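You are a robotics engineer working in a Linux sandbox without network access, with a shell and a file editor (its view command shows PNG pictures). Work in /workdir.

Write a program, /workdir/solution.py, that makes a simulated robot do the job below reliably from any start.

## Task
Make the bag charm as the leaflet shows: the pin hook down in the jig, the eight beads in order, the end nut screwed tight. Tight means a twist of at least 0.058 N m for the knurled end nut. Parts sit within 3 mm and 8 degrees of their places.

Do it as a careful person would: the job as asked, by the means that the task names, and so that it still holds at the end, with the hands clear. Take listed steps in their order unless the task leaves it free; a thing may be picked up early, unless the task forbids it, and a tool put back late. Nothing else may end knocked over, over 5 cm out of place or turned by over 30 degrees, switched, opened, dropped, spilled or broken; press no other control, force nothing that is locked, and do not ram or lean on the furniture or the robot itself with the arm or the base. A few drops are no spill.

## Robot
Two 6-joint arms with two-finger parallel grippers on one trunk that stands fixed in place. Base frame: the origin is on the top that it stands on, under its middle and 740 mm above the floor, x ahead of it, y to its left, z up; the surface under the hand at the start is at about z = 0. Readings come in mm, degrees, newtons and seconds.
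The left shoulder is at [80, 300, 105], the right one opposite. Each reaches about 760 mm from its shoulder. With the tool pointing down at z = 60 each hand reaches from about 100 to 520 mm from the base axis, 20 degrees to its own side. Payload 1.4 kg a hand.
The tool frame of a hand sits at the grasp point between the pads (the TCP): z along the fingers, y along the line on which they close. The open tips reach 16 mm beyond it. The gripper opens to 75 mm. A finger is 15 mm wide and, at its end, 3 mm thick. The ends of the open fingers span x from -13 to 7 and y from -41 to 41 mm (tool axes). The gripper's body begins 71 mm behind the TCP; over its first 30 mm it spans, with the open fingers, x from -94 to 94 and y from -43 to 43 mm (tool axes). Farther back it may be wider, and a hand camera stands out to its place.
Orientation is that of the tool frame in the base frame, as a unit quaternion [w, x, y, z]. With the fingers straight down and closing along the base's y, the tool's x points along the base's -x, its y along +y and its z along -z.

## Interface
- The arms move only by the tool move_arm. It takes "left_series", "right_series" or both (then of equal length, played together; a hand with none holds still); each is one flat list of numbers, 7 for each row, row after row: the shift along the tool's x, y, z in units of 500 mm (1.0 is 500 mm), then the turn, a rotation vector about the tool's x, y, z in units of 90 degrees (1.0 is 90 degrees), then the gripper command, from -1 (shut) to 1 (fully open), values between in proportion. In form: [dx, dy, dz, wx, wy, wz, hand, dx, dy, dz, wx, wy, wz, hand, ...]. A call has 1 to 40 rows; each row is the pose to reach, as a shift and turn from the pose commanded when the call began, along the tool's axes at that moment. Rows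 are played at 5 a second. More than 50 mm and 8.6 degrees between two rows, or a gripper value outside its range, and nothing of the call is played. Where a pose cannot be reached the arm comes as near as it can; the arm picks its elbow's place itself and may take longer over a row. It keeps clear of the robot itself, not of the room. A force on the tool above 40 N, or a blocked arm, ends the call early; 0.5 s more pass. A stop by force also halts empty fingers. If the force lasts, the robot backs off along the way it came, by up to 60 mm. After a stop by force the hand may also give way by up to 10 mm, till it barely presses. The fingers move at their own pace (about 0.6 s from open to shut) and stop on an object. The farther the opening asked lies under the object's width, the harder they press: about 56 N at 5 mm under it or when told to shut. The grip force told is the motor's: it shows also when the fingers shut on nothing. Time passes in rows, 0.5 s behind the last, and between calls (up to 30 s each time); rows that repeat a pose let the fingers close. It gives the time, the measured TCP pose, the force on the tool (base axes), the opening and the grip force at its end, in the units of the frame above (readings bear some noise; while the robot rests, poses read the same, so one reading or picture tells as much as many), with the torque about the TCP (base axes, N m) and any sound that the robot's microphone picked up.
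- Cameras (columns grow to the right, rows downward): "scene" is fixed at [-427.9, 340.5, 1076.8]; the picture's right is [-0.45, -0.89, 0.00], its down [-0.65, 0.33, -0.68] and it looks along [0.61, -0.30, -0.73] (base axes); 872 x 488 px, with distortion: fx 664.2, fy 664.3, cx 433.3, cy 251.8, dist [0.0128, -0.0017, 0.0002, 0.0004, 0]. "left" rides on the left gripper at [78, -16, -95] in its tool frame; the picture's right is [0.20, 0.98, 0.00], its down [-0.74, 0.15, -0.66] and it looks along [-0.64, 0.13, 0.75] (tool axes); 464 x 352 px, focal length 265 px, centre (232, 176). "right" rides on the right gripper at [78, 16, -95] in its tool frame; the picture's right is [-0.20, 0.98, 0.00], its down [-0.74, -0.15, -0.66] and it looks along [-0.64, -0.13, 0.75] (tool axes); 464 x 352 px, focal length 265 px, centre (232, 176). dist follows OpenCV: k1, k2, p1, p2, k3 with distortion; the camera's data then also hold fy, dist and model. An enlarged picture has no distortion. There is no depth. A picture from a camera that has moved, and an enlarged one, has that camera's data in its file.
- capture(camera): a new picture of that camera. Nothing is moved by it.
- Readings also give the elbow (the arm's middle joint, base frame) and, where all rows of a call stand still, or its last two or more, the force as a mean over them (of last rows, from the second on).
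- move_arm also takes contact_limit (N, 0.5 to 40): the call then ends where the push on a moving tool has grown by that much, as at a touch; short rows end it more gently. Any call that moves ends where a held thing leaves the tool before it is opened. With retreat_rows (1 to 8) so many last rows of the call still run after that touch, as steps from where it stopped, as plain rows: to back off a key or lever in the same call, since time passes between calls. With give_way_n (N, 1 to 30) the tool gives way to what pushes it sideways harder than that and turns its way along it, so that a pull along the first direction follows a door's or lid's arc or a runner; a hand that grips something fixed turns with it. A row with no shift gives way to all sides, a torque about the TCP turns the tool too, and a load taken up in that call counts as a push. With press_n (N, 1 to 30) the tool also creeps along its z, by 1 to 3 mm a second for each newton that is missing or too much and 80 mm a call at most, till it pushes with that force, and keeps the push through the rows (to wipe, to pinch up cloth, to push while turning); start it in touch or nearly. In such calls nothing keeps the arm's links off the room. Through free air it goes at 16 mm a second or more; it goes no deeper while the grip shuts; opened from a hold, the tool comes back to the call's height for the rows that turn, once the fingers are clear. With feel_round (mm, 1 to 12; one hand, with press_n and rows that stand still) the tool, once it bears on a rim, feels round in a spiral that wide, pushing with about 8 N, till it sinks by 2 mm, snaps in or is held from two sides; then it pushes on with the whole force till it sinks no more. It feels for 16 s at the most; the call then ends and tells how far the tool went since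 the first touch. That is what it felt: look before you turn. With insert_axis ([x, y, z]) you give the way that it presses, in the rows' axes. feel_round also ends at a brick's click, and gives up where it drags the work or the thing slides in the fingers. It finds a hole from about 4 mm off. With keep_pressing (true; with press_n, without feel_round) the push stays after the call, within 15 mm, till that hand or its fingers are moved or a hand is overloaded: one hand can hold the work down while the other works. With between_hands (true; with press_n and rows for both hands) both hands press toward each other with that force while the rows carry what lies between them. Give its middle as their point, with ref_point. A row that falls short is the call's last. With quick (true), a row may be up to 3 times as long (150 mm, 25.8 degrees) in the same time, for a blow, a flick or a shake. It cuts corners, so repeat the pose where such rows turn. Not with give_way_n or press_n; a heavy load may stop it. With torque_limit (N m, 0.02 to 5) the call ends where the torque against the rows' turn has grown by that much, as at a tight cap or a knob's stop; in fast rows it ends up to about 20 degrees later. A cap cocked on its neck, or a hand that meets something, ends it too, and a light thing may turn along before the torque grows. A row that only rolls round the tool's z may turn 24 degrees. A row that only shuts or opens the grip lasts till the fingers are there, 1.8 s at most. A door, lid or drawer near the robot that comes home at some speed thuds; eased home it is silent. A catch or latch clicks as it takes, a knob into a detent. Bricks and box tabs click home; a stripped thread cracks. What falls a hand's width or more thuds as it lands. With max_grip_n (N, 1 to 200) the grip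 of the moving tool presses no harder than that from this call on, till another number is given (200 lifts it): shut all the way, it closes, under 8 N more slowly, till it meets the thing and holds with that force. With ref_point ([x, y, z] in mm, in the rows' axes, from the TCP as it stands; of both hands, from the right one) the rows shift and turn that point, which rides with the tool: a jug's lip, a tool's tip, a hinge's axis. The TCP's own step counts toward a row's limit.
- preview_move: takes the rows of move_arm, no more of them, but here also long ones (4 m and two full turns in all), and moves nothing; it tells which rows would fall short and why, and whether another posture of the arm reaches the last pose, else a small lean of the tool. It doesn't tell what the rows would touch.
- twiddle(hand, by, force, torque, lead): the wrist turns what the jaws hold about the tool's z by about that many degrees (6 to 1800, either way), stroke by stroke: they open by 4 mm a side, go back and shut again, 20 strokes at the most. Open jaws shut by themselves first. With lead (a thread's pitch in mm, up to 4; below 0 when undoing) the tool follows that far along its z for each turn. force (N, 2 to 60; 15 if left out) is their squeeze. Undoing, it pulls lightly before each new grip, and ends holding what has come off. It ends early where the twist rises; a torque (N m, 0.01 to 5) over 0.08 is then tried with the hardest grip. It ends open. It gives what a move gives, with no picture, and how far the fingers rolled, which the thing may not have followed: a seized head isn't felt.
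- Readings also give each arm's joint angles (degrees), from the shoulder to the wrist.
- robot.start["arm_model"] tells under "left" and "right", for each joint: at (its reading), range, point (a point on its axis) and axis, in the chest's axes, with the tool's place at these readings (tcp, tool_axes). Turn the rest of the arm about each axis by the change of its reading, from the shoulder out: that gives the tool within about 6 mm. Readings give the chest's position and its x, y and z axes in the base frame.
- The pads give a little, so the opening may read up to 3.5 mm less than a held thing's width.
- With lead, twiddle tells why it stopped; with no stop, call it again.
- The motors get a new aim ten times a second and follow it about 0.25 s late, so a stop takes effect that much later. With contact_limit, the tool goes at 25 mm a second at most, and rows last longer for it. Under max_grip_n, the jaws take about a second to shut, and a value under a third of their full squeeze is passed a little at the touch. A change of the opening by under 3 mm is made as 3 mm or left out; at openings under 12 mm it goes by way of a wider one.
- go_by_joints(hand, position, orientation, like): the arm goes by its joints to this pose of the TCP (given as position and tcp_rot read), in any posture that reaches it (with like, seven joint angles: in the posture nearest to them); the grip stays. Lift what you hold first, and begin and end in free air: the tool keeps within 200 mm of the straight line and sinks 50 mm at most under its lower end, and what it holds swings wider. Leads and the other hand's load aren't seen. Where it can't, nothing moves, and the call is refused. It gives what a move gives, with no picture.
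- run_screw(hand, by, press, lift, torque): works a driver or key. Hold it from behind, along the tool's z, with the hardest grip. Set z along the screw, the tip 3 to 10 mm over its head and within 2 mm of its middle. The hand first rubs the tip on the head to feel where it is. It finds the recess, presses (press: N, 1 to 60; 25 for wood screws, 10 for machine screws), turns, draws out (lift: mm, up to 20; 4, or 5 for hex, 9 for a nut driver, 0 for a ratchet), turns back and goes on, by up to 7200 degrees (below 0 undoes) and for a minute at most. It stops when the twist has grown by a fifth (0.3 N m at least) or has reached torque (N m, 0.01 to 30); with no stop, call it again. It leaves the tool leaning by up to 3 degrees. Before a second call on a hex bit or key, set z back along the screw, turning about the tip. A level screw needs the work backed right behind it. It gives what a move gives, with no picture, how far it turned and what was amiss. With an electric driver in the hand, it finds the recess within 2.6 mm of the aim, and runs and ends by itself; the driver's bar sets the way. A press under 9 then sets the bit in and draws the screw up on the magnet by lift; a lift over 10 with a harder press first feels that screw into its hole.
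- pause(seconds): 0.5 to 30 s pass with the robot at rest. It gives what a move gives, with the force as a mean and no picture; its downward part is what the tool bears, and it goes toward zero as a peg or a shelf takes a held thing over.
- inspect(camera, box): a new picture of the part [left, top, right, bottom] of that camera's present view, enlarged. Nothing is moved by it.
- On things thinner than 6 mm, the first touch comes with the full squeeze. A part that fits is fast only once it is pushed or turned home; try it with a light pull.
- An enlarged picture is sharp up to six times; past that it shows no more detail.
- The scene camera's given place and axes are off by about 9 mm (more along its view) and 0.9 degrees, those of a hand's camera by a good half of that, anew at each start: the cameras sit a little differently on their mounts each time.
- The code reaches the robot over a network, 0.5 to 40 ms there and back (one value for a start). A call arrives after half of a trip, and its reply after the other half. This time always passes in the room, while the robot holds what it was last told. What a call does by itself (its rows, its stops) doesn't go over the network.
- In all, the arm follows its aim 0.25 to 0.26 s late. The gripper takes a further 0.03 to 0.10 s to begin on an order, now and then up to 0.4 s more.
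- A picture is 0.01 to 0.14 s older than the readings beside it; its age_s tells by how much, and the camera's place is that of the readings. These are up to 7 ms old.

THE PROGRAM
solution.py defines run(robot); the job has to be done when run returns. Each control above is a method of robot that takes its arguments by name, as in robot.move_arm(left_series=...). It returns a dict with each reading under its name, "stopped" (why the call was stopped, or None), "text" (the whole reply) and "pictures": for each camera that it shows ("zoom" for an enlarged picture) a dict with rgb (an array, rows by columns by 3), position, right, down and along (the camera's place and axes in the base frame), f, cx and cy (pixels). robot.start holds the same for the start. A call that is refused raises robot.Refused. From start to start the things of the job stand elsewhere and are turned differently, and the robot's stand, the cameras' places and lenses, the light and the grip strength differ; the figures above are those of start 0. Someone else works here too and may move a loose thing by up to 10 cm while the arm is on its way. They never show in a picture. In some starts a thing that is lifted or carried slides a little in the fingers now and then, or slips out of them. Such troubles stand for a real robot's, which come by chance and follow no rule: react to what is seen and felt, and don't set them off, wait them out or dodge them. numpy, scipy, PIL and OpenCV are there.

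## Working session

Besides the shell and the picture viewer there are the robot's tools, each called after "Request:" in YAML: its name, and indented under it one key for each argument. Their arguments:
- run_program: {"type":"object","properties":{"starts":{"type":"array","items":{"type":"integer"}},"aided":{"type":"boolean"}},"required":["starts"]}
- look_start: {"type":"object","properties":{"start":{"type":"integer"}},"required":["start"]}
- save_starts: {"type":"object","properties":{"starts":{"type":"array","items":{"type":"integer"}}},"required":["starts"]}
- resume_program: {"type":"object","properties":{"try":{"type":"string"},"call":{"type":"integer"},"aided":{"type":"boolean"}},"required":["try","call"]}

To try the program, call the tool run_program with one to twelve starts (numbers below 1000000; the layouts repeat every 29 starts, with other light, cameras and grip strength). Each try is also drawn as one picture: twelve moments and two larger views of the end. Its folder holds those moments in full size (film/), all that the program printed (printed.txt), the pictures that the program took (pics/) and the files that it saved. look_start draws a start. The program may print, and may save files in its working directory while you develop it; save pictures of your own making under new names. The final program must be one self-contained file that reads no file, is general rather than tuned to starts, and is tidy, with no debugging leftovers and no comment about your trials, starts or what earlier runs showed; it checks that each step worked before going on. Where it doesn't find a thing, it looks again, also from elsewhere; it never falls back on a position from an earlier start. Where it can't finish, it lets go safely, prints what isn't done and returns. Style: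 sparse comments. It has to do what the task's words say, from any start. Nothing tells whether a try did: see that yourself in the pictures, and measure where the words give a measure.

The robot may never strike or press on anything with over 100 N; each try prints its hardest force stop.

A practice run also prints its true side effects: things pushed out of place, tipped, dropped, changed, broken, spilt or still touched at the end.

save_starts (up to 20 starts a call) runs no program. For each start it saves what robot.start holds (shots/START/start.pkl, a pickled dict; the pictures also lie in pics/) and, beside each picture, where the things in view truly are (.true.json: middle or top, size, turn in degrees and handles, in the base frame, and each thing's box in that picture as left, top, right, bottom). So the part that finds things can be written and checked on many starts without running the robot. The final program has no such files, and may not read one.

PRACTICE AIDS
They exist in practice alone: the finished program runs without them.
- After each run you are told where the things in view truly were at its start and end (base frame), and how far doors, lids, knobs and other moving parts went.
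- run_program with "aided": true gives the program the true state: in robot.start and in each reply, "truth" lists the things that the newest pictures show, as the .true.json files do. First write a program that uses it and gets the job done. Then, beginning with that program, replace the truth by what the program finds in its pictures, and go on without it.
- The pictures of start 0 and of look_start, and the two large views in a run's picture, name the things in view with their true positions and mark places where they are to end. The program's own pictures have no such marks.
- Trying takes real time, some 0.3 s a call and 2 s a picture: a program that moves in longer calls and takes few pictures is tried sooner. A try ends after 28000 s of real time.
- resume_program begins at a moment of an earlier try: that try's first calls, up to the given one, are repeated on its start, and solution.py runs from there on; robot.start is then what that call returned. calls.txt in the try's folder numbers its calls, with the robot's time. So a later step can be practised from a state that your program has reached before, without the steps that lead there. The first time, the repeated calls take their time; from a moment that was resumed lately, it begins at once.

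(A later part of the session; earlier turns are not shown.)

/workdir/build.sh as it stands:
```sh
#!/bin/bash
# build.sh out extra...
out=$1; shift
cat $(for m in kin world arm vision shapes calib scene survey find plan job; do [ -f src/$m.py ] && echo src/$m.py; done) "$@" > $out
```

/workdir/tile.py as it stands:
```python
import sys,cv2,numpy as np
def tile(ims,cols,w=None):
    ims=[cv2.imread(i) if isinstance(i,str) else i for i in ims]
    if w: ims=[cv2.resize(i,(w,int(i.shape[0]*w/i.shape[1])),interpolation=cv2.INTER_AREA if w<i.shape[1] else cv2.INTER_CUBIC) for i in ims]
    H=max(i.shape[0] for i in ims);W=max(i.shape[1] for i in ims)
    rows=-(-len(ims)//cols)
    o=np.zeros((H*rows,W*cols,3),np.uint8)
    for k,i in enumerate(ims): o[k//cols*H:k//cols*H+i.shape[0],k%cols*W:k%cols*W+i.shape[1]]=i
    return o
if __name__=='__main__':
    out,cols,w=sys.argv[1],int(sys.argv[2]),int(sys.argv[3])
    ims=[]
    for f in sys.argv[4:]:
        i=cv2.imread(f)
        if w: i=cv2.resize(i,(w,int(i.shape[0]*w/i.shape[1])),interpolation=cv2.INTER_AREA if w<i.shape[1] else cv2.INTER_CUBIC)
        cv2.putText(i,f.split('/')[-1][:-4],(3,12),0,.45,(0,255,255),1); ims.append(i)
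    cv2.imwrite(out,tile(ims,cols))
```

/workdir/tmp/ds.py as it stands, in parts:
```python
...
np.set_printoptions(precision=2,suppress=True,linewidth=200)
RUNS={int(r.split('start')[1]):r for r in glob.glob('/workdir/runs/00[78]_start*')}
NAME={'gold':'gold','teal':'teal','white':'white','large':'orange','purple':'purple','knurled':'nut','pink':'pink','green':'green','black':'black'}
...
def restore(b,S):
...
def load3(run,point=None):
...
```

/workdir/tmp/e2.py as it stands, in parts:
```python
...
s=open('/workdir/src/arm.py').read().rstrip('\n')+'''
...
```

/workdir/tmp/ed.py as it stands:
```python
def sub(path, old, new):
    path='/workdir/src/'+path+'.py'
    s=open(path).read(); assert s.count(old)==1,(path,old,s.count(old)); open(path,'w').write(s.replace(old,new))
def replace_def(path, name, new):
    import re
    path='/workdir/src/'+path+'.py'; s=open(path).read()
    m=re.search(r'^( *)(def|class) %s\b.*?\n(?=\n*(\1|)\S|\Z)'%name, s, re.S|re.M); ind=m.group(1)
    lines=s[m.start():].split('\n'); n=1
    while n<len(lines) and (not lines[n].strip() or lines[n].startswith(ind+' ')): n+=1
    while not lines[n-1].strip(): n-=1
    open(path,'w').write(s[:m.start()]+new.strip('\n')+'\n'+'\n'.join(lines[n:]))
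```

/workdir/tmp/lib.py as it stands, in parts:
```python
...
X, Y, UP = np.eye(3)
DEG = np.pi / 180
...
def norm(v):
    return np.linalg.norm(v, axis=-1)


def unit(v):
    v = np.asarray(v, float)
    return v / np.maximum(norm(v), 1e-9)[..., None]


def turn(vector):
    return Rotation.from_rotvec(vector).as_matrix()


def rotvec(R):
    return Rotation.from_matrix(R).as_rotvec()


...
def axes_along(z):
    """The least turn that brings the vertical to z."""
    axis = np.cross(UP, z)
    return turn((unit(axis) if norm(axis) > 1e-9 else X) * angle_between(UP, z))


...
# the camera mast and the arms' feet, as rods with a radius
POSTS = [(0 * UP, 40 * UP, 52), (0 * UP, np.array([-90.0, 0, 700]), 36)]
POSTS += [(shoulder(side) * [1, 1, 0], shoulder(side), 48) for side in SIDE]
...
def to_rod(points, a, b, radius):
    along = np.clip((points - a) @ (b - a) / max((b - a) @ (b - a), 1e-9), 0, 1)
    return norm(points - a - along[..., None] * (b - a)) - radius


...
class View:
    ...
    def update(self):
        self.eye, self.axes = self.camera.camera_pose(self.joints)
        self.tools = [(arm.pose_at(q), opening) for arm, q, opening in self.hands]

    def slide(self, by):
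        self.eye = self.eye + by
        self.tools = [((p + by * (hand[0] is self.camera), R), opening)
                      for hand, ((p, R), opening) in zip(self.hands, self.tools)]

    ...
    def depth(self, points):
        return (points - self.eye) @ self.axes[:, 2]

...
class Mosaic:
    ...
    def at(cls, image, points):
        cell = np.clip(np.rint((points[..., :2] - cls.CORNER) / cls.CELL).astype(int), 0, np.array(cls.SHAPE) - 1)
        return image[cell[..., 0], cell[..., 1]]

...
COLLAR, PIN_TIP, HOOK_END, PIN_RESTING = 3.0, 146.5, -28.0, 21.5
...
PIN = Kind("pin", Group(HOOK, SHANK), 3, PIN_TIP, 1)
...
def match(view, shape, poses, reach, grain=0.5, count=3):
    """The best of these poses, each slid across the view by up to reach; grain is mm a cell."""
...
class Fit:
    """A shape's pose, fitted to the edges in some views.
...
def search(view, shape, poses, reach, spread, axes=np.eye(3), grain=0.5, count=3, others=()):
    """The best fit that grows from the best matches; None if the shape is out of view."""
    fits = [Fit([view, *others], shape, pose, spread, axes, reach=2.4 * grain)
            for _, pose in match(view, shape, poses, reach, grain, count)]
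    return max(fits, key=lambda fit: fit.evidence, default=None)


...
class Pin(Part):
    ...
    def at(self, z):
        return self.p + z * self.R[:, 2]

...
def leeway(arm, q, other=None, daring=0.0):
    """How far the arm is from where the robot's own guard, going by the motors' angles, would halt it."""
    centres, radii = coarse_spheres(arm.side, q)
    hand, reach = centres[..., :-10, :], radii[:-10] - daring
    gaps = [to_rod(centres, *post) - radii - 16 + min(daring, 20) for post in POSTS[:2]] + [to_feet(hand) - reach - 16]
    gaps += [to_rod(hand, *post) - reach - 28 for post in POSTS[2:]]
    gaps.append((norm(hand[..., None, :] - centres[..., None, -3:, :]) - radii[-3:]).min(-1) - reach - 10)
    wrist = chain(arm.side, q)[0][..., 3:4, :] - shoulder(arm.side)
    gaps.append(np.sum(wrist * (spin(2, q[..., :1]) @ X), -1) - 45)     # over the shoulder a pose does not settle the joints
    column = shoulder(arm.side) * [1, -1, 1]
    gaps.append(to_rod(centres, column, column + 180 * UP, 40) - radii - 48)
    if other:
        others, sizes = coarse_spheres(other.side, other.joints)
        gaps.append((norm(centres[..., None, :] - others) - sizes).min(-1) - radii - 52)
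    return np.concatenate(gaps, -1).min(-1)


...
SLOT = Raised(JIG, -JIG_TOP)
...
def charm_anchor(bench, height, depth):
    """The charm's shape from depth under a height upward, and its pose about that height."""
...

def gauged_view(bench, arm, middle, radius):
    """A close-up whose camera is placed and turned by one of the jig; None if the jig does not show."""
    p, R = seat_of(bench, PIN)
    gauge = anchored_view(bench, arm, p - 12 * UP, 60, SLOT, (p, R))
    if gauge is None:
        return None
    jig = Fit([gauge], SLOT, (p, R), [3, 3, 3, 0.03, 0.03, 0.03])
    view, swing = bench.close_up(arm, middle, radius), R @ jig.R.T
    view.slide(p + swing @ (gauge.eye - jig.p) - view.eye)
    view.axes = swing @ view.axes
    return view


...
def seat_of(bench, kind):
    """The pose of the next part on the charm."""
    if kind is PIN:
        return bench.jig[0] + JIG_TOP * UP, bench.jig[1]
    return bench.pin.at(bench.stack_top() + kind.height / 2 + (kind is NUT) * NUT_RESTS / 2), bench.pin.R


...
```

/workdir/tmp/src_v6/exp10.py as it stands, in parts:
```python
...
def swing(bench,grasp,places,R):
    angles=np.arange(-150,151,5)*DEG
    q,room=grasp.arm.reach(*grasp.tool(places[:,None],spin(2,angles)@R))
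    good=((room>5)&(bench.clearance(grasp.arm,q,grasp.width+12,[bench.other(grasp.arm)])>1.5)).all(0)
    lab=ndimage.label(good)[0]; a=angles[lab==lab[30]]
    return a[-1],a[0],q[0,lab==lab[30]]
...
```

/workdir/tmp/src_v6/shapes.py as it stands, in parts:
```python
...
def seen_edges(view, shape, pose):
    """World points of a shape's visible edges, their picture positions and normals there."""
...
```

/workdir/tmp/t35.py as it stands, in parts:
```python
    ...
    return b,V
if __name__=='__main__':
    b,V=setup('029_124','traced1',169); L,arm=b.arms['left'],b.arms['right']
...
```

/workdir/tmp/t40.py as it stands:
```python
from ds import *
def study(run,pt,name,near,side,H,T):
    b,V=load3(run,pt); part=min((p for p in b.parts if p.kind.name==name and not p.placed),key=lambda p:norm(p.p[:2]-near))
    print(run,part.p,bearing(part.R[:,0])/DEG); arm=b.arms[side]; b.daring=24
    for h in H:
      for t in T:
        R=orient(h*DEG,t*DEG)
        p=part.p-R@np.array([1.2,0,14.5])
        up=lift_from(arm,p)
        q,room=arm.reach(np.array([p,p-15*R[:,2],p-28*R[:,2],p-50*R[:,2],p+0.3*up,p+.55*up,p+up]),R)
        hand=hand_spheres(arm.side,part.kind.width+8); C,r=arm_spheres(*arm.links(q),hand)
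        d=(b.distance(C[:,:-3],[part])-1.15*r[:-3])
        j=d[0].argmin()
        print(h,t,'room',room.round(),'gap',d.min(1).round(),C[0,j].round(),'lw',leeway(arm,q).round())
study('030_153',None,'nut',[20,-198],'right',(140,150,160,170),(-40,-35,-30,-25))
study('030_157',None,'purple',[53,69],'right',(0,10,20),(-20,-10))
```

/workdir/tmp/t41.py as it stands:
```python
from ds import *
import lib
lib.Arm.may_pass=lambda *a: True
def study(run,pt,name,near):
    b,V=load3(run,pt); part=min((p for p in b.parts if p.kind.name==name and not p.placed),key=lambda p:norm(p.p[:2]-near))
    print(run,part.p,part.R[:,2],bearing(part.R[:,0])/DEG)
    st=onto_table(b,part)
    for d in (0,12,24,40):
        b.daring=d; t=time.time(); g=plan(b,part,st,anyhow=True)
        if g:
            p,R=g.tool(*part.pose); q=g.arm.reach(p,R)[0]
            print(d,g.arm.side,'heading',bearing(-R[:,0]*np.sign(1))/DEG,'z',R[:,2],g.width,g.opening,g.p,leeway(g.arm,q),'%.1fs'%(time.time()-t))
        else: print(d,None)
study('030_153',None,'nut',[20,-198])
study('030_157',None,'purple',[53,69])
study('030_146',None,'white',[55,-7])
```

View /workdir/tmp/o.png

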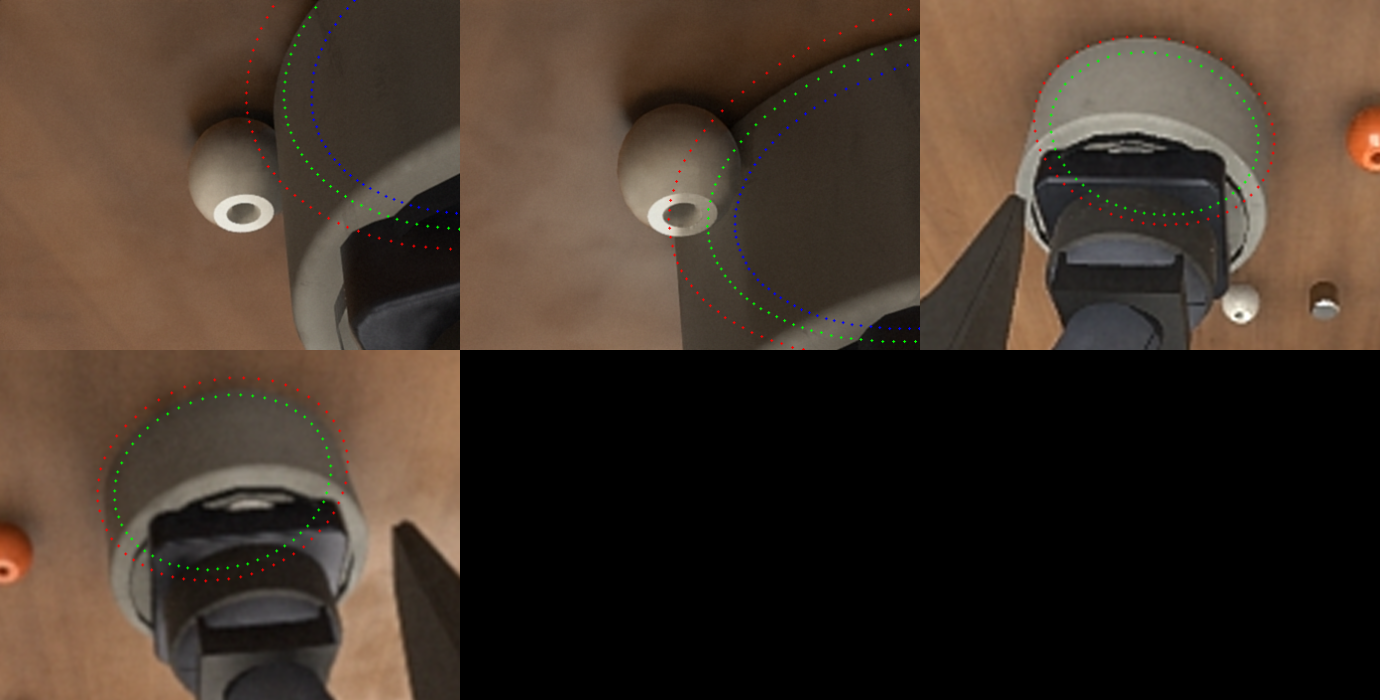

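```bash
cd /workdir && export OMP_NUM_THREADS=1 OPENBLAS_NUM_THREADS=1 && PYTHONPATH=tmp python - <<'E'
from ed import *
sub('world',"(0 * UP, 40 * UP, 52)","(0 * UP, 44 * UP, 48)")
sub('scene',"gaps = [to_rod(centres, *post) - radii - 16 + min(daring, 20) for post in POSTS[:2]]","gaps = [to_rod(centres, *post) - radii - margin + min(daring, 20) for post, margin in zip(POSTS, (20, 16))]")
E
./build.sh tmp/lib.py && cd tmp && python t41.py; cat >> t40.py <<'E'
study('030_146',None,'white',[55,-7],'right',(340,350,0),(-40,-30,-20))
E
python t40.py | tail -10
```

```text
030_153 [  24.35 -197.54    7.6 ] [-0. -0.  1.] 6.037695528277052
0 None
12 right heading 136.0376906935114 z [ 0.41 -0.4  -0.82] 15 31.0 [-1.5  0.  11. ] -3.6626289815107214 2.1s
24 right heading 136.0376906935114 z [ 0.41 -0.4  -0.82] 15 31.0 [-1.5  0.  11. ] -3.6626289815107214 2.3s
40 right heading 136.0376906935114 z [ 0.41 -0.4  -0.82] 15 31.0 [-1.5  0.  11. ] -3.6626289815107214 2.0s
030_157 [53.36 69.44  8.5 ] [-0.  0. -1.] 8.919596878905308
0 right heading 26.91959690723573 z [-0.23 -0.12 -0.97] 21.42 37.42 [ 1.  0. 14.] 1.0713259502992116 0.6s
12 right heading 98.91959683428276 z [-0.01  0.09 -1.  ] 17.0 33.0 [-0.5  0.  11. ] -9.630469157497103 0.8s
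24 right heading 98.91959683428276 z [-0.01  0.09 -1.  ] 17.0 33.0 [-0.5  0.  11. ] -9.630469157497103 0.9s
40 right heading 98.91959683428276 z [-0.01  0.09 -1.  ] 17.0 33.0 [-0.5  0.  11. ] -9.630469157497103 0.9s
030_146 [56.22 -7.76  9.  ] [0. 0. 1.] -5.359652214955914
0 None
12 None
24 None
40 None
030_146 [56.22 -7.76  9.  ] -5.359652214955914
340 -40 room [41. 43. 39. 33. 41. 41. 36.] gap [-39. -46. -41. -25. -41. -35. -30.] [170. -49.  83.] lw [-12.  -3.   6.  20. -12. -11.  -9.]
340 -30 room [35. 37. 38. 33. 35. 35. 35.] gap [-47. -41. -35. -35. -44. -44. -36.] [178. -51. 180.] lw [-13.  -5.   1.  13. -12. -12.  -9.]
340 -20 room [29. 30. 31. 32. 29. 29. 29.] gap [-23. -28. -30. -18. -23. -21.  -7.] [154. -43. 163.] lw [-31. -25. -20. -11. -29. -27. -25.]
350 -40 room [38. 34. 31. 25. 35. 32. 27.] gap [-33. -35. -32. -23. -33. -31. -24.] [175. -29.  83.] lw [-6.  1.  8. 21. -6. -6. -3.]
350 -30 room [40. 36. 33. 27. 36. 33. 28.] gap [-33. -31. -28. -24. -33. -33. -29.] [184. -30. 143.] lw [-13.  -4.   4.  16. -11.  -9.  -6.]
350 -20 room [40. 36. 33. 28. 36. 34. 28.] gap [-20. -24. -25. -16. -20. -18.  -6.] [159. -26. 163.] lw [-36. -29. -24. -14. -34. -32. -29.]
0 -40 room [30. 26. 22. 17. 26. 24. 19.] gap [-32. -23. -19. -21. -19. -17. -21.] [172. -35.  14.] lw [-11.  -3.   4.  17. -11. -11.  -8.]
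0 -30 room [33. 29. 26. 21. 30. 27. 22.] gap [-16. -19. -18. -17. -18. -20. -19.] [174. -34.  57.] lw [-14.  -5.   1.  12. -12. -11.  -7.]
0 -20 room [35. 32. 29. 24. 32. 29. 24.] gap [-18. -17. -20. -16. -16. -14. -11.] [ 18.   9. 149.] lw [-39. -32. -26. -15. -37. -35. -32.]
```

```bash
cd /workdir && grep -v "^ *[0-9]* c[0-9]*  *go " runs/030_start173/out.txt | tail -42 | cut -c1-260
```

```text
1624 c710  sweep(grasp(left hp[ 0.   0.  13.3] axis[-0.57  0.   -0.82] open26) [181.3   49.97 178.56] -0.17) -> None
1624 c711  nut_gap(left 0.06) -> 0.04
1628 c713       shut left 32 -> 14.1
1628 c713  grip_nut(grasp(left hp[ 0.   0.  13.3] axis[-0.57  0.   -0.82] open26) [181.14  49.12 178.76] -0.17) -> 0
1641 c714  sweep(grasp(left hp[ 0.   0.  13.3] axis[-0.57  0.   -0.82] open26) [181.3   49.97 178.54] -2.09) -> None
1647 c716       MEAN 0.21 (3)
1648 c717       TWIST 0.24 -> 0.02 c88 p-91 k-129
1650 c718  sweep(grasp(left hp[ 0.   0.  13.3] axis[-0.57  0.   -0.82] open26) [181.3   49.97 178.54] -0.17) -> None
1651 c719  nut_gap(left 0.04) -> 0.04
1655 c722       shut left 32 -> 14.1
1655 c722  grip_nut(grasp(left hp[ 0.   0.  13.3] axis[-0.57  0.   -0.82] open26) [181.14  49.12 178.75] -0.17) -> 0
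1668 c723  sweep(grasp(left hp[ 0.   0.  13.3] axis[-0.57  0.   -0.82] open26) [181.3   49.97 178.54] -2.09) -> None
1675 c725       MEAN 0.17 (3)
1676 c726       TWIST 0.22 -> 0.03 c88 p-91 k-135
1678 c727  sweep(grasp(left hp[ 0.   0.  13.3] axis[-0.57  0.   -0.82] open26) [181.3   49.97 178.54] -0.17) -> None
1679 c728  nut_gap(left 0.04) -> -0.04
1683 c730       shut left 32 -> 14.3
1683 c730  grip_nut(grasp(left hp[ 0.   0.  13.3] axis[-0.57  0.   -0.82] open26) [181.14  49.12 178.72] -0.17) -> 0
1697 c731  sweep(grasp(left hp[ 0.   0.  13.3] axis[-0.57  0.   -0.82] open26) [181.3   49.97 178.5 ] -2.09) -> None
1703 c733       MEAN 0.15 (3)
1705 c734       TWIST 0.19 -> 0.04 c88 p-91 k-135
1707 c735  sweep(grasp(left hp[ 0.   0.  13.3] axis[-0.57  0.   -0.82] open26) [181.3   49.97 178.5 ] -0.17) -> None
1707 c736  nut_gap(left 0.00) -> 0.02
1709 c738 TRUTH charm [180  50  93] y88 t0 | purple [181  51 133] y-91 t0 | knurled [180  51 178] y-135 t0
1709 c738 checkpoint screw10
1713 c743   stance(1.80) -> ([181.6   50.33  35.53],arr)
1713 c743   crown_grasp(nut@[181.8  49.  178. ] z[-0.  0.  1.] [181.77  49.02 177.99]) -> (grasp(left hp[ 0.   0.  13.3] axis[-0.57  0.   -0.82] open26),arr)
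1720 c748       shut left 25 -> 14.1
1727 c750    STRAYED left 8.5 mm 2.0 deg rows 3 [-64.36 -21.47 111.11  54.41  -0.29  -3.8 ] [-64.29 -21.47 111.46  55.98  -0.17  -4.18]
1730 c753   nudge(grasp(left hp[ 0.   0.  13.3] axis[-0.57  0.   -0.82] open36) (,([181.75  52.99 180.01],arr)) ([181.75  52.99 180.01],arr) ([181.77  49.02 177.99],arr)) -> None
1733 c758   stance(2.00) -> ([181.19  49.68  36.24],arr)
1733 c758   crown_grasp(nut@[181.8  49.  178. ] z[-0.  0.  1.] [181.77  49.02 177.99]) -> (grasp(left hp[ 0.   0.  13.3] axis[-0.57  0.   -0.82] open26),arr)
1741 c765       shut left 25 -> 13.9
1749 c767    STRAYED left 8.8 mm 2.0 deg rows 3 [-63.65 -22.21 111.87  54.16   0.22  -3.37] [-63.65 -22.17 112.22  55.75   0.33  -3.39]
1751 c770   nudge(grasp(left hp[ 0.   0.  13.3] axis[-0.57  0.   -0.82] open36) (,([181.44  44.46 180.65],arr)) ([181.44  44.46 180.65],arr) ([181.77  49.02 177.99],arr)) -> None
1755 c775   stance(2.30) -> ([181.39  49.49  35.87],arr)
1756 c777   square_up(purple@[181.8  49.  133. ] z[-0.  0.  1.]) -> None
1756 c777  straighten() -> None
1758 c778  park(left) -> None
1758 c778  park(right) -> None
1758 c779 TRUTH charm [180  48  93] y89 t1 | purple [181  48 133] y-90 t1 | knurled [180  47 178] y-134 t1
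1758 c779 END rss 506.092 cpu 188.934784505
```

```bash
cd /workdir && export OMP_NUM_THREADS=1 OPENBLAS_NUM_THREADS=1 && cat src/shapes.py | sed -n 100,317p
```

```text
        parts = []
        for number, (solid, height) in enumerate(self.levels[:self.blank]):
            points, directions = Raised(solid, height).edges(eye)
            shown = np.ones(len(points), bool)
            for cover, level in self.levels[number + 1:number + 3]:
                rim = outline(cover.points + level * UP, eye) - eye
                sides = (points - eye) @ np.cross(rim, np.roll(rim, 1, 0)).T
                shown &= (sides > 0).any(1) & (sides < 0).any(1)
            parts.append((points[shown], directions[shown]))
        return [np.concatenate(part) for part in zip(*parts)]


def turned_part(profile, holes=(-1, 1)):
    """A body of revolution from its upper half's (radius, height) pairs, ending at the flat's rim."""
    flat, top = profile[-1]
    points = np.concatenate([ring(r, s * z) for r, z in profile for s in (-1, 1)])
    lines = [(ring(flat, s * top), s * UP) for s in (-1, 1)] + [(ring(HOLE, s * top), s * UP) for s in holes]
    if len(profile) == 2:
        lines += [(ring(profile[0][0], s * profile[0][1]), None) for s in (-1, 1)]
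    return Solid(points, lines, 0.9)


def ball(radius, flat, half_height):
    angles = np.linspace(0, np.arccos(flat / radius), 12)
    return turned_part([(radius * np.cos(a), half_height * np.sin(a) / np.sin(angles[-1])) for a in angles])


def barrel(radius, flat, half_height):
    return turned_part([(radius - (radius - flat) * s * s, s * half_height) for s in np.linspace(0, 1, 8)])


def cube(half, chamfer):
    faces = [spin(0, k * np.pi / 2) for k in range(4)] + [spin(1, s * np.pi / 2) for s in (-1, 1)]
    lines = [(rectangle(half - chamfer, half - chamfer, half) @ R.T, R @ UP) for R in faces]
    return Solid(np.concatenate([corners for corners, _ in lines]), lines, 0.9)


def block(half_x, half_y, height, gap, marks=()):
    top = rectangle(half_x, half_y, height)
    return Solid(np.r_[top, top * [1, 1, 0]], [(corners, UP) for corners in (top, *marks)], gap)


class Kind:
    def __init__(self, name, shape, width, height, count):
        self.name, self.shape, self.count = name, shape, count
        self.width, self.height = width, height
        self.square = name in ("purple", "green")


KINDS = {kind.name: kind for kind in (
    Kind("gold", turned_part([(9, 3.3), (7.85, 4.5)]), 18, 9, 2),
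    Kind("teal", barrel(8.45, 6.5, 10), 17, 20, 2),
    Kind("white", ball(10, 5.5, 9), 20, 18, 2),
    Kind("orange", ball(12.4, 6.25, 11.55), 25, 23, 1),
    Kind("purple", cube(8.5, 1.0), 17, 17, 1),
    Kind("nut", turned_part([(7.55, 6.35), (6.35, 7.6)], holes=()), 15, 15, 1),
    Kind("pink", ball(10, 5.5, 9), 20, 18, 1),
    Kind("green", cube(8.5, 1.0), 17, 17, 1),
    Kind("black", barrel(8.45, 6.5, 10), 17, 20, 1))}
ORDER = ["gold", "teal", "white", "orange", "white", "purple", "teal", "gold"]
NUT, KNURL = KINDS["nut"], Ribs(7.5, 5.0)

BOARD_TOP, JIG_TOP, REST_TOP = 10.0, 33.5, 6.0
BOARD_HALF, JIG_HALF, REST_HALF = np.array([[85.0, 60.0], [39.9, 24.9], [65.0, 20.0]])
BOARD = block(*BOARD_HALF, BOARD_TOP, 5.0)
JIG = block(*JIG_HALF, JIG_TOP, 1.5, [rectangle(9.35, 3.0, JIG_TOP)])
REST = block(*REST_HALF, REST_TOP, 2.5)
LYING_FLAT = [8, 8, 0.01, 1e-4, 1e-4, 0.15]

# the pin's origin lies under its collar, its z runs to the tip and its x across the hook
COLLAR, PIN_TIP, HOOK_END, PIN_RESTING = 3.0, 146.5, -28.0, 21.5
LOOP = np.array([(1.2, 0, -1.5), (3.5, 0, -4.2), (7, 0, -14), (7, 0, -20.6), (4, 0, -25.1), (0, 0, -26.25)])
HOOK = Wire(np.r_[LOOP, LOOP[-2::-1] * [-1, 1, 1]], 1.8, 0.6)
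DISC = Solid(np.r_[ring(6, 0), ring(6, COLLAR)], [(ring(6, 0), -UP), (ring(6, COLLAR), UP)], 0.6)
POINT = Solid(np.r_[ring(1.5, -10), ring(1.5, -2.5), ring(0.45, 0)], [], 0.25)


def rod(low, high, gap=1.2):
    return Wire(np.array([low, high])[:, None] * UP, 1.5, gap)


SHANK = Group(DISC, rod(COLLAR + 2, PIN_TIP - 10), Raised(POINT, PIN_TIP))
PIN_ENDS = Group(HOOK, DISC, rod(COLLAR + 2, PIN_TIP - 10, 4.0), Raised(POINT, PIN_TIP))
PIN = Kind("pin", Group(HOOK, SHANK), 3, PIN_TIP, 1)
FINGER = np.array([(-0.2, -2, -0.9), (-11, -2, -0.9), (0.5, -2, -14), (-22.5, -2, -14), (0, -0.1, 0), (0, 1, 0),
                   (-0.1, 1.2, -0.9), (1, 2.8, -14), (-21, 2.8, -14), (-11, 1.2, -0.9)])


def behind_fingers(eye, points, pose, opening):
    """Which points the fingers or body of a hand at this pose hide from the eye."""
    p, R = pose
    eye, points = (eye - p) @ R, (points - p) @ R
    hidden = np.zeros(len(points), bool)
    for sign, out in itertools.product((-1, 1), (0.4, 2, 5, 9, 14, 20)):
        share = (sign * (opening / 2 + out) - eye[1]) / (points[:, 1] - eye[1] + 1e-9)
        x, _, z = (eye + share[:, None] * (points - eye)).T
        thick = np.interp(z, [-60, -8, 16], [30, 6, 3])
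        hidden |= ((share > 0) & (share < 1) & (z < 17) & (z > -70) & (out < thick)
                   & (x < 7.5 - 0.06 * z) & (x > np.interp(z, [-60, -30, 17], [-70, -41, -5])))
    share = (-62 - eye[2]) / (points[:, 2] - eye[2] + 1e-9)
    x, y, _ = (eye + share[:, None] * (points - eye)).T
    return hidden | ((share > 0) & (share < 1) & (x < 14) & (x > -95) & (np.abs(y) < 50))


def seen_edges(view, shape, pose):
    """World points of a shape's visible edges, their picture positions and normals there."""
    p, R = pose
    points, directions = shape.edges((view.eye - p) @ R)
    points, directions = p + points @ R.T, directions @ R.T
    uv = view.project(points)
    along = unit(view.project(points + 0.1 * directions) - uv)
    keep = view.inside(uv, 3) & ~view.covered(points)
    return points[keep], uv[keep], along[keep] @ [[0, 1], [-1, 0]], keep.mean()


def edge_field(view, shrink):
    """Edge direction as a doubled-angle vector of up to unit length, at a lower resolution."""
    if shrink not in view.fields:
        image = view.rgb.astype(np.float32)
        if shrink > 1:
            image = cv2.resize(image, None, fx=1 / shrink, fy=1 / shrink, interpolation=cv2.INTER_AREA)
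        image = cv2.GaussianBlur(image, (0, 0), 0.8 if shrink > 1 else 1.1)
        light = image.mean(2, keepdims=True) + 30
        dx, dy = (cv2.Sobel(image, -1, *order) / (8 * light) for order in ((1, 0), (0, 1)))
        xx, yy, xy = (dx * dx).sum(2), (dy * dy).sum(2), (dx * dy).sum(2)
        view.fields[shrink] = np.stack([xx - yy, 2 * xy], -1) / (xx + yy + 0.035 ** 2)[..., None]
    return view.fields[shrink]


def doubled(normals):
    return np.c_[normals[:, 0] ** 2 - normals[:, 1] ** 2, 2 * normals[:, 0] * normals[:, 1]]


def match(view, shape, poses, reach, grain=0.5, count=3):
    """The best of these poses, each slid across the view by up to reach; grain is mm a cell."""
    if view.depth(poses[0][0]) < 30:
        return []
    scale = view.f / view.depth(poses[0][0])
    shrink = max(1, int(round(grain * scale)))
    r = int(np.ceil(reach * scale / shrink))
    field = np.pad(edge_field(view, shrink), ((r, r + 1), (r, r + 1), (0, 0)))
    windows = np.lib.stride_tricks.sliding_window_view(field, (2 * r + 1, 2 * r + 1), (0, 1))
    found = []
    for p, R in poses:
        _, uv, normals, _ = seen_edges(view, shape, (p, R))
        if len(uv) < 12:
            continue
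        column, row = (uv / shrink).astype(int).T
        scores = np.einsum("nc,ncij->ij", doubled(normals).astype(np.float32), windows[row, column]) / (len(uv) + 25)
        i, j = np.unravel_index(scores.argmax(), scores.shape)
        ray = view.ray(view.project(p) + shrink * np.array([j - r, i - r]))
        found.append((float(scores[i, j]), (view.eye + ray * norm(p - view.eye), R)))
    return sorted(found, key=lambda f: -f[0])[:count]


def edge_offsets(view, uv, normals, reach):
    """How far along each normal the likeliest edge lies, and how clear it is (0 to 1)."""
    if "smooth" not in view.fields:
        view.fields["smooth"] = cv2.GaussianBlur(view.rgb.astype(np.float32), (0, 0), 0.7)
    step = max(0.5, reach / 12)
    steps = np.arange(-int(reach / step) - 2, int(reach / step) + 3) * step
    across = normals @ [[0, 1], [-1, 0]]
    at = uv[:, None, None] + steps[:, None, None] * normals[:, None, None] + np.array([[-1.5], [0], [1.5]]) * across[:, None, None]
    profile = sample(view.fields["smooth"], at).mean(2)
    slope = norm(profile[:, 2:] - profile[:, :-2]) / (2 * step) / (profile.mean((1, 2))[:, None] + 30)
    before, middle, after = slope[:, :-2], slope[:, 1:-1], slope[:, 2:]
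    clear = middle ** 2 / (middle ** 2 + 0.03 ** 2) * ((middle >= before) & (middle > after))
    pick = (clear * middle ** 0.3 * np.exp(-(steps[2:-2] / reach) ** 2)).argmax(1)
    a, b, c = (v[np.arange(len(uv)), pick] for v in (before, middle, after))
    return steps[2:-2][pick] + step * np.clip(0.5 * (a - c) / (a - 2 * b + c - 1e-9), -0.5, 0.5), clear[np.arange(len(uv)), pick]


class Fit:
    """A shape's pose, fitted to the edges in some views.

    It is held to the prior pose by spread: shifts and turns along and about the given axes.
    """

    def __init__(self, views, shape, pose, spread, axes=np.eye(3), prior=None, reach=1.2):
        self.p, self.R = pose
        prior = pose if prior is None else prior
        hold = np.kron(np.eye(2), axes.T) / np.asarray(spread, float)[:, None]
        for share in (1, 1, 0.6, 0.4, 0.25, 0.2, 0.2):
            rows, wants = [hold], [-hold @ np.r_[self.p - prior[0], rotvec(self.R @ prior[1].T)]]
            support, facings, self.shown = [], [np.zeros((10, 2))], 0.0
            for view in views:
                points, uv, normals, shown = seen_edges(view, shape, self.pose)
                if len(points) < 8:
                    continue
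                scale = view.f / view.depth(points)
                span = max(2.0, reach * share * scale.mean())
                offset, clear = edge_offsets(view, uv, normals, span)
                push = normals @ view.axes[:, :2].T - np.sum(normals * (uv - view.centre), 1)[:, None] / view.f * view.axes[:, 2]
                weight = np.sqrt(clear / (1 + (offset / (0.35 * span)) ** 2)) / max(1.0, 0.12 * scale.mean())
                rows.append(np.c_[push, np.cross(points - self.p, push)] * (scale * weight)[:, None])
                wants.append(offset * weight)
                facing = np.sum(sample(edge_field(view, 1), uv + offset[:, None] * normals) * doubled(normals), 1)
                support.append(np.maximum(facing, 0) * np.exp(-(offset / max(1.0, 0.2 * scale.mean())) ** 2))
                facings.append(doubled(normals))
                self.shown = max(self.shown, shown)
            rows = np.concatenate(rows)
            self.doubt = np.linalg.inv(rows.T @ rows)
            change = self.doubt @ (rows.T @ np.concatenate(wants))
            self.p, self.R = self.p + change[:3], turn(change[3:]) @ self.R
        support = np.concatenate([np.zeros(10)] + support)
        self.one_sided = norm(support @ np.concatenate(facings)) / (support.sum() + 1e-9)
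        self.score, self.evidence = support.mean(), (support - 0.3).sum()

    @property
    def pose(self):
        return self.p, self.R


def search(view, shape, poses, reach, spread, axes=np.eye(3), grain=0.5, count=3, others=()):
    """The best fit that grows from the best matches; None if the shape is out of view."""
    fits = [Fit([view, *others], shape, pose, spread, axes, reach=2.4 * grain)
            for _, pose in match(view, shape, poses, reach, grain, count)]
    return max(fits, key=lambda fit: fit.evidence, default=None)
```

```bash
cd /workdir && export OMP_NUM_THREADS=1 OPENBLAS_NUM_THREADS=1 && cd tmp && cat > t42.py <<'E'
from ds import *
import re,copy
def cases(run):
    b,V=load3(run); txt=open('/workdir/runs/'+run.replace('_','_start')+'/out.txt').read().split('\n')
    ev=[]
    for l in txt:
        m=re.match(r' *\d+ c(\d+) +(\w+)(.*)',l)
        if m and m[2] in('stance','nudge','TRUTH','take','checkpoint'): ev.append((int(m[1]),m[2],m[3]))
    for i,(c,k,rest) in enumerate(ev):
        if k!='stance': continue
        nxt=next((e for e in ev[i+1:] if e[1] in('nudge','TRUTH')),None); prv=ev[i-2] if i>1 and ev[i-1][1]=='checkpoint' else None
        tr=nxt[2] if nxt and nxt[1]=='TRUTH' else prv[2] if prv and prv[1]=='TRUTH' else None
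        if tr is None: continue
        pts=[(n,s) for n,s in b.D['points'] if s['call']>=c] or [b.D['points'][-1]]
        restore(b,pts[0][1])
        lo=ev[i-1][0]
        idx=[j for j,v in enumerate(V) if v.tag=='gauged_view' and lo<v.e['call']<=c and v.f/v.depth(b.pin.p)<3]
        yield b,pts[0][0],tr,[(V[j-1],V[j]) for j in idx]
def gauge(b,g,view,spread=(3,3,3,.03,.03,.03)):
    p,R=seat_of(b,PIN); g.update(); view.update()
    fit=search(g,SLOT,[(p,R)],10,[8,8,3,.003,.003,.003],axes_along(unit(p-g.eye)),grain=.3)
    g.slide(p-fit.p); jig=Fit([g],SLOT,(p,R),list(spread)); swing=R@jig.R.T
    view.slide(p+swing@(g.eye-jig.p)-view.eye); view.axes=swing@view.axes
    return jig,rotvec(swing)/DEG
def one(b,view,spread=[1,.3,.4,.0003,.1,.02],others=()):
    pin,shape=b.pin,charm_anchor(b,0.,0.)[0]
    leans=turn(np.arange(-24,25,1.5)[:,None]*DEG*b.jig[1][:,1])
    poses=[(pin.p+19*(lean[:,2]-UP),lean@pin.R) for lean in leans]
    fit=search(view,shape,poses,2,spread,b.jig[1],grain=.7,others=others)
    return (fit.p+PIN_TIP*fit.R[:,2]-pin.at(PIN_TIP))@b.jig[1],(fit.p-pin.p)@b.jig[1],fit
if __name__=='__main__':
  for run in sys.argv[1:]:
    for b,name,tr,pairs in cases(run):
        for g,view in pairs:
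            jig,sw=gauge(b,g,view); way=unit(view.eye-b.pin.p)@b.jig[1]
            tip,foot,fit=one(b,view)
            tip2=one(b,view,[1,1,4,.05,.1,.02])[0]
            T=re.findall(r'\[([^\]]*)\] y\S+ t(\d+)',tr)
            print(run,name[:9].ljust(9),view.camera.side[0],'way',way,'d%.0f'%norm(view.eye-b.pin.p),'sw %.1f'%norm(sw),'tip',tip.round(1),'foot z %.1f'%foot[2],'s%.2f'%fit.score,'free',tip2.round(1),'t'+(T[0][1] if T else '?'),flush=True)
E
python t42.py 030_173 030_161 030_170 030_153 029_121 029_125 029_133 029_140
```

```text
030_173 stand_pin l way [0.53 0.59 0.61] d333 sw 1.0 tip [ 0.3 -0.1  0.7] foot z 0.7 s0.50 free [-1.7 -2.3  1. ] t0
030_173 start_nut l way [0.53 0.58 0.61] d333 sw 1.0 tip [0.4 0.6 2.4] foot z 2.5 s0.49 free [-1.  -1.2  1.9] t0
030_173 screw10   l way [0.54 0.58 0.61] d332 sw 1.0 tip [2.1 0.7 2.6] foot z 2.6 s0.49 free [ 0.3 -1.4  1.9] t0
030_173 screw10   l way [0.55 0.57 0.6 ] d331 sw 0.3 tip [4.7 0.3 2.1] foot z 2.2 s0.51 free [ 2.7 -1.8  1.4] t0
030_173 screw10   l way [0.53 0.58 0.62] d330 sw 0.9 tip [-2.3  1.   2.7] foot z 2.7 s0.50 free [-4.1 -0.9  2.1] t1
030_173 screw10   l way [0.55 0.57 0.61] d330 sw 0.4 tip [0.4 0.6 2.4] foot z 2.4 s0.50 free [-1.4 -1.2  1.8] t1
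030_161 stand_pin r way [-0.42  0.67  0.62] d334 sw 0.9 tip [-0.1  0.3  0.7] foot z 0.7 s0.47 free [ 5.9 -6.7 -0.2] t0
030_161 traced6   r way [-0.43  0.66  0.61] d333 sw 0.6 tip [-1.9  0.1  2.1] foot z 2.1 s0.44 free [ 1.7 -5.5  0.6] t0
030_161 start_nut r way [-0.43  0.66  0.62] d335 sw 0.6 tip [-3.1  0.6  2.1] foot z 2.1 s0.39 free [-1.6 -1.7  1.5] t0
030_161 start_nut r way [-0.41  0.66  0.62] d335 sw 1.0 tip [-1.2  0.6  2.3] foot z 2.3 s0.38 free [ 0.7 -1.6  1.7] t0
030_161 screw10   r way [-0.41  0.66  0.62] d333 sw 0.9 tip [0.2 0.5 2.9] foot z 2.9 s0.40 free [ 6.7 -9.2 -0.7] t0
030_170 stand_pin l way [0.43 0.66 0.61] d334 sw 0.2 tip [-0.3  0.   0.3] foot z 0.3 s0.52 free [-1.8 -2.3 -0.3] t0
030_170 start_nut l way [0.43 0.67 0.61] d333 sw 0.3 tip [-0.1 -0.3  1.3] foot z 1.3 s0.44 free [-1.1 -2.1  0.9] t0
030_170 traced10  l way [0.31 0.73 0.61] d334 sw 0.6 tip [ 0.4 -0.4  0.8] foot z 0.8 s0.46 free [-0.4 -2.3  0.3] t0
030_170 traced10  l way [0.31 0.73 0.61] d332 sw 0.6 tip [ 1.2 -0.6  0.8] foot z 0.8 s0.47 free [ 0.3 -2.6  0.3] t0
030_170 traced10  l way [0.43 0.67 0.61] d335 sw 0.3 tip [0.7 0.3 1.8] foot z 1.8 s0.45 free [-0.6 -1.9  1.1] t0
030_170 screw10   l way [0.31 0.73 0.61] d332 sw 0.7 tip [ 3.  -0.6  0.7] foot z 0.7 s0.47 free [ 2.3 -2.4  0.3] t1
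030_170 screw10   l way [-0.34  0.65  0.68] d336 sw 0.5 tip [ 3.2 -0.7  1.7] foot z 1.7 s0.47 free [ 4.3 -2.9  0.8] t1
030_153 stand_pin l way [0.56 0.42 0.71] d337 sw 0.8 tip [ 3.3 -0.3  0.7] foot z 0.7 s0.57 free [4.1 0.4 1. ] t0
030_153 stand_pin l way [0.54 0.43 0.72] d338 sw 1.0 tip [0.7 0.1 1.4] foot z 1.4 s0.55 free [-0.1 -0.5  1. ] t0
030_153 traced1   r way [-0.4   0.62  0.68] d336 sw 0.7 tip [-0.1 -0.2  1. ] foot z 1.0 s0.49 free [ 0.1 -0.7  1.6] t0
030_153 thread7   l way [0.54 0.43 0.73] d337 sw 1.1 tip [1.6 0.8 2.9] foot z 3.0 s0.50 free [-1.5 -1.7  1.3] t0
030_153 traced9   r way [-0.39  0.62  0.68] d334 sw 0.8 tip [ 0.8 -0.3  1.8] foot z 1.8 s0.45 free [ 1.3 -1.2  1.4] t0
030_153 traced9   r way [-0.39  0.62  0.68] d336 sw 0.7 tip [0.4 0.1 1.3] foot z 1.3 s0.44 free [ 0.9 -0.8  1. ] t0
030_153 traced9   r way [-0.39  0.62  0.67] d334 sw 0.7 tip [ 0.4 -0.1  1.5] foot z 1.5 s0.45 free [ 0.6 -0.5  1.4] t0
030_153 traced9   r way [-0.39  0.62  0.68] d337 sw 0.8 tip [0.4 0.1 1.6] foot z 1.6 s0.45 free [ 1.  -1.   1.2] t0
030_153 traced9   r way [-0.48  0.64  0.6 ] d332 sw 1.0 tip [-0.9  0.2  2. ] foot z 2.0 s0.39 free [ 1.6 -2.7  1.2] t0
030_153 traced9   r way [-0.44  0.75  0.49] d325 sw 0.8 tip [0.8 0.6 1.2] foot z 1.2 s0.44 free [ 2.2 -1.8  0.9] t0
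030_153 traced9   r way [-0.4   0.62  0.68] d337 sw 0.8 tip [ 1.  -0.   1.7] foot z 1.7 s0.46 free [ 2.3 -2.1  0.9] t0
030_153 traced9   r way [-0.4   0.62  0.67] d335 sw 0.8 tip [ 1.4 -0.   1.6] foot z 1.6 s0.47 free [ 2.8 -2.2  0.7] t0
030_153 traced9   r way [-0.4   0.62  0.68] d335 sw 0.8 tip [ 0.  -1.   1.7] foot z 1.7 s0.40 free [ 2.  -4.   0.5] t0
029_121 stand_pin l way [0.37 0.59 0.72] d340 sw 0.5 tip [ 0.5 -0.5  0.5] foot z 0.5 s0.54 free [-2.2 -5.1 -0.9] t0
029_121 thread7   l way [0.37 0.59 0.72] d339 sw 0.6 tip [-0.5  0.3  1.5] foot z 1.5 s0.43 free [-2.4 -2.9 -0.1] t0
029_121 start_nut l way [0.37 0.58 0.72] d339 sw 0.5 tip [-0.8 -0.1  1.1] foot z 1.1 s0.38 free [-4.2 -5.7 -2. ] t0
029_121 screw10   l way [0.37 0.58 0.73] d340 sw 0.6 tip [ 0.6 -0.2  1.8] foot z 1.8 s0.40 free [-1.6 -3.5  0.1] t0
029_125 stand_pin r way [-0.46  0.51  0.73] d341 sw 0.9 tip [ 0.1 -0.3  0.3] foot z 0.3 s0.57 free [-2.4  2.4  0.3] t0
029_125 thread7   r way [-0.47  0.51  0.73] d339 sw 1.2 tip [ 0.5 -0.6  2.2] foot z 2.2 s0.47 free [ 1.4 -1.7  1.8] t0
029_125 screw10   r way [-0.46  0.51  0.73] d340 sw 1.2 tip [ 0.6 -0.3  2.5] foot z 2.5 s0.47 free [ 2.6 -2.7  1.2] t0
029_133 stand_pin l way [0.37 0.6  0.71] d337 sw 0.6 tip [-0.4 -0.6  0.2] foot z 0.2 s0.49 free [-2.1 -3.4 -0.1] t0
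029_133 start_nut l way [0.37 0.59 0.72] d337 sw 0.9 tip [-0.2 -0.3  1.6] foot z 1.6 s0.43 free [-1.5 -2.5  0.5] t0
029_133 screw10   l way [0.14 0.69 0.71] d333 sw 0.3 tip [-0.2 -1.1  0.2] foot z 0.2 s0.48 free [-0.3 -1.6 -0. ] t0
029_140 stand_pin r way [0.41 0.68 0.6 ] d331 sw 0.5 tip [-0.8  0.4  1.2] foot z 1.2 s0.56 free [-2.3 -2.1  1.1] t0
029_140 start_nut r way [0.41 0.68 0.6 ] d332 sw 0.3 tip [0.2 0.6 1.8] foot z 1.8 s0.47 free [-1.1 -1.7  1.2] t0
029_140 screw10   r way [0.18 0.79 0.59] d329 sw 0.6 tip [ 2.9 -0.4  0.9] foot z 0.9 s0.55 free [ 2.3 -3.   0.3] t1
029_140 screw10   r way [0.17 0.79 0.59] d329 sw 0.7 tip [ 2.4 -0.2  0.8] foot z 0.8 s0.54 free [ 1.9 -2.8  0.2] t1
```

```bash
cd /workdir && export OMP_NUM_THREADS=1 OPENBLAS_NUM_THREADS=1 && cd tmp && cat > t43.py <<'E'
from t42 import *
ims=[]
for run,want in (('030_173',(2,3)),('030_161',(2,)),('030_153',(0,))):
    n=0
    for b,name,tr,pairs in cases(run):
        for g,view in pairs:
            if n in want:
                jig,sw=gauge(b,g,view); print(run,n,sw,jig.score,g.rgb.shape,g.f)
                im=cv2.resize(bgr(g),None,fx=1.5,fy=1.5,interpolation=cv2.INTER_CUBIC)
                im=np.clip(im.astype(float)*1.4,0,255).astype(np.uint8)
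                for u in (seen_edges(g,SLOT,jig.pose)[1]*1.5).astype(int): im[u[1]:u[1]+1,u[0]:u[0]+1]=(0,255,0)
                ims.append(im)
            n+=1
cv2.imwrite('o.png',np.vstack([np.hstack(ims[:2]),np.hstack(ims[2:])]))
E
python t43.py; sed -n 1,99p ../src/shapes.py
```

```text
030_173 2 [0.7  0.29 0.57] 0.565524265109117 (352, 464, 3) 873.4
030_173 3 [-0.19  0.21 -0.18] 0.5720780810672924 (352, 464, 3) 873.4
030_161 2 [0.04 0.56 0.21] 0.5674157223710117 (352, 464, 3) 881.7
030_153 0 [-0.23  0.68 -0.4 ] 0.6923441301299078 (352, 464, 3) 903.6


# ------------------------------------------------- shapes and their fitting

HOLE = 3.1


def ring(radius, z, count=72):
    a = np.arange(count) * 2 * np.pi / count
    return np.c_[radius * np.cos(a), radius * np.sin(a), np.full(count, z)]


def rectangle(half_x, half_y, z, x=0.0):
    return np.array([(x + s * half_x, t * half_y, z) for s, t in ((-1, -1), (1, -1), (1, 1), (-1, 1))], float)


def trace(corners, gap, closed=True):
    """Evenly spaced points and directions along a line through corners."""
    corners = np.r_[corners, corners[:1]] if closed else np.asarray(corners, float)
    steps = np.diff(corners, axis=0)
    length = np.r_[0, np.cumsum(norm(steps))]
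    count = max(2, int(length[-1] / gap))
    at = (np.arange(count) + 0.5) / count * length[-1]
    i = np.searchsorted(length, at) - 1
    return corners[i] + unit(steps[i]) * (at - length[i])[:, None], unit(steps[i])


def outline(points, eye):
    """The corners of a convex body's outline as seen from the eye."""
    v = (points - eye) @ axes_along(unit(points.mean(0) - eye))
    hull = cv2.convexHull((1e3 * v[:, :2] / v[:, 2:]).astype(np.float32), returnPoints=False)
    return points[hull.ravel()]


class Solid:
    """A convex body with lines on its faces, given as (corners, normal of the face; None on a round side)."""

    def __init__(self, points, lines, gap):
        self.points, self.gap = points, gap
        self.lines = [(*trace(corners, gap), normal) for corners, normal in lines]

    def edges(self, eye):
        parts = [trace(outline(self.points, eye), self.gap)]
        for points, directions, normal in self.lines:
            facing = np.sum(unit(eye - points) * (unit(points * [1, 1, 0]) if normal is None else normal), -1) > 0.15
            parts.append((points[facing], directions[facing]))
        return [np.concatenate(part) for part in zip(*parts)]


class Wire:
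    """A round wire along corners, with a radius at each."""

    def __init__(self, corners, radii, gap):
        self.points, self.directions = trace(corners, gap, closed=False)
        length = np.r_[0, np.cumsum(norm(np.diff(corners, axis=0)))]
        at = (np.arange(len(self.points)) + 0.5) / len(self.points) * length[-1]
        self.radii = np.interp(at, length, np.broadcast_to(radii, len(length)))[:, None]

    def edges(self, eye):
        aside = unit(np.cross(self.directions, eye - self.points)) * self.radii
        return np.r_[self.points + aside, self.points - aside], np.r_[self.directions, self.directions]


class Ribs:
    """Lines along the axis on the side of a cylinder that faces the eye."""

    def __init__(self, radius, half_height):
        self.points = np.concatenate([ring(radius, z, 36) for z in np.linspace(-half_height, half_height, 6)])

    def edges(self, eye):
        facing = np.sum(unit(eye - self.points) * unit(self.points * [1, 1, 0]), -1)
        points = self.points[facing >= min(0.35, facing.max())]
        return points, np.tile(UP, (len(points), 1))


class Group:
    def __init__(self, *shapes):
        self.shapes = shapes

    def edges(self, eye):
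        return [np.concatenate(part) for part in zip(*(shape.edges(eye) for shape in self.shapes))]


class Raised:
    def __init__(self, shape, by):
        self.shape, self.by = shape, by * UP

    def edges(self, eye):
        points, directions = self.shape.edges(eye - self.by)
        return points + self.by, directions


class Stack:
    """Solids at heights on one axis, seen from above; those from the blank one on only hide the others."""

    def __init__(self, levels, blank=None):
        self.levels, self.blank = levels, blank

    def edges(self, eye):
```

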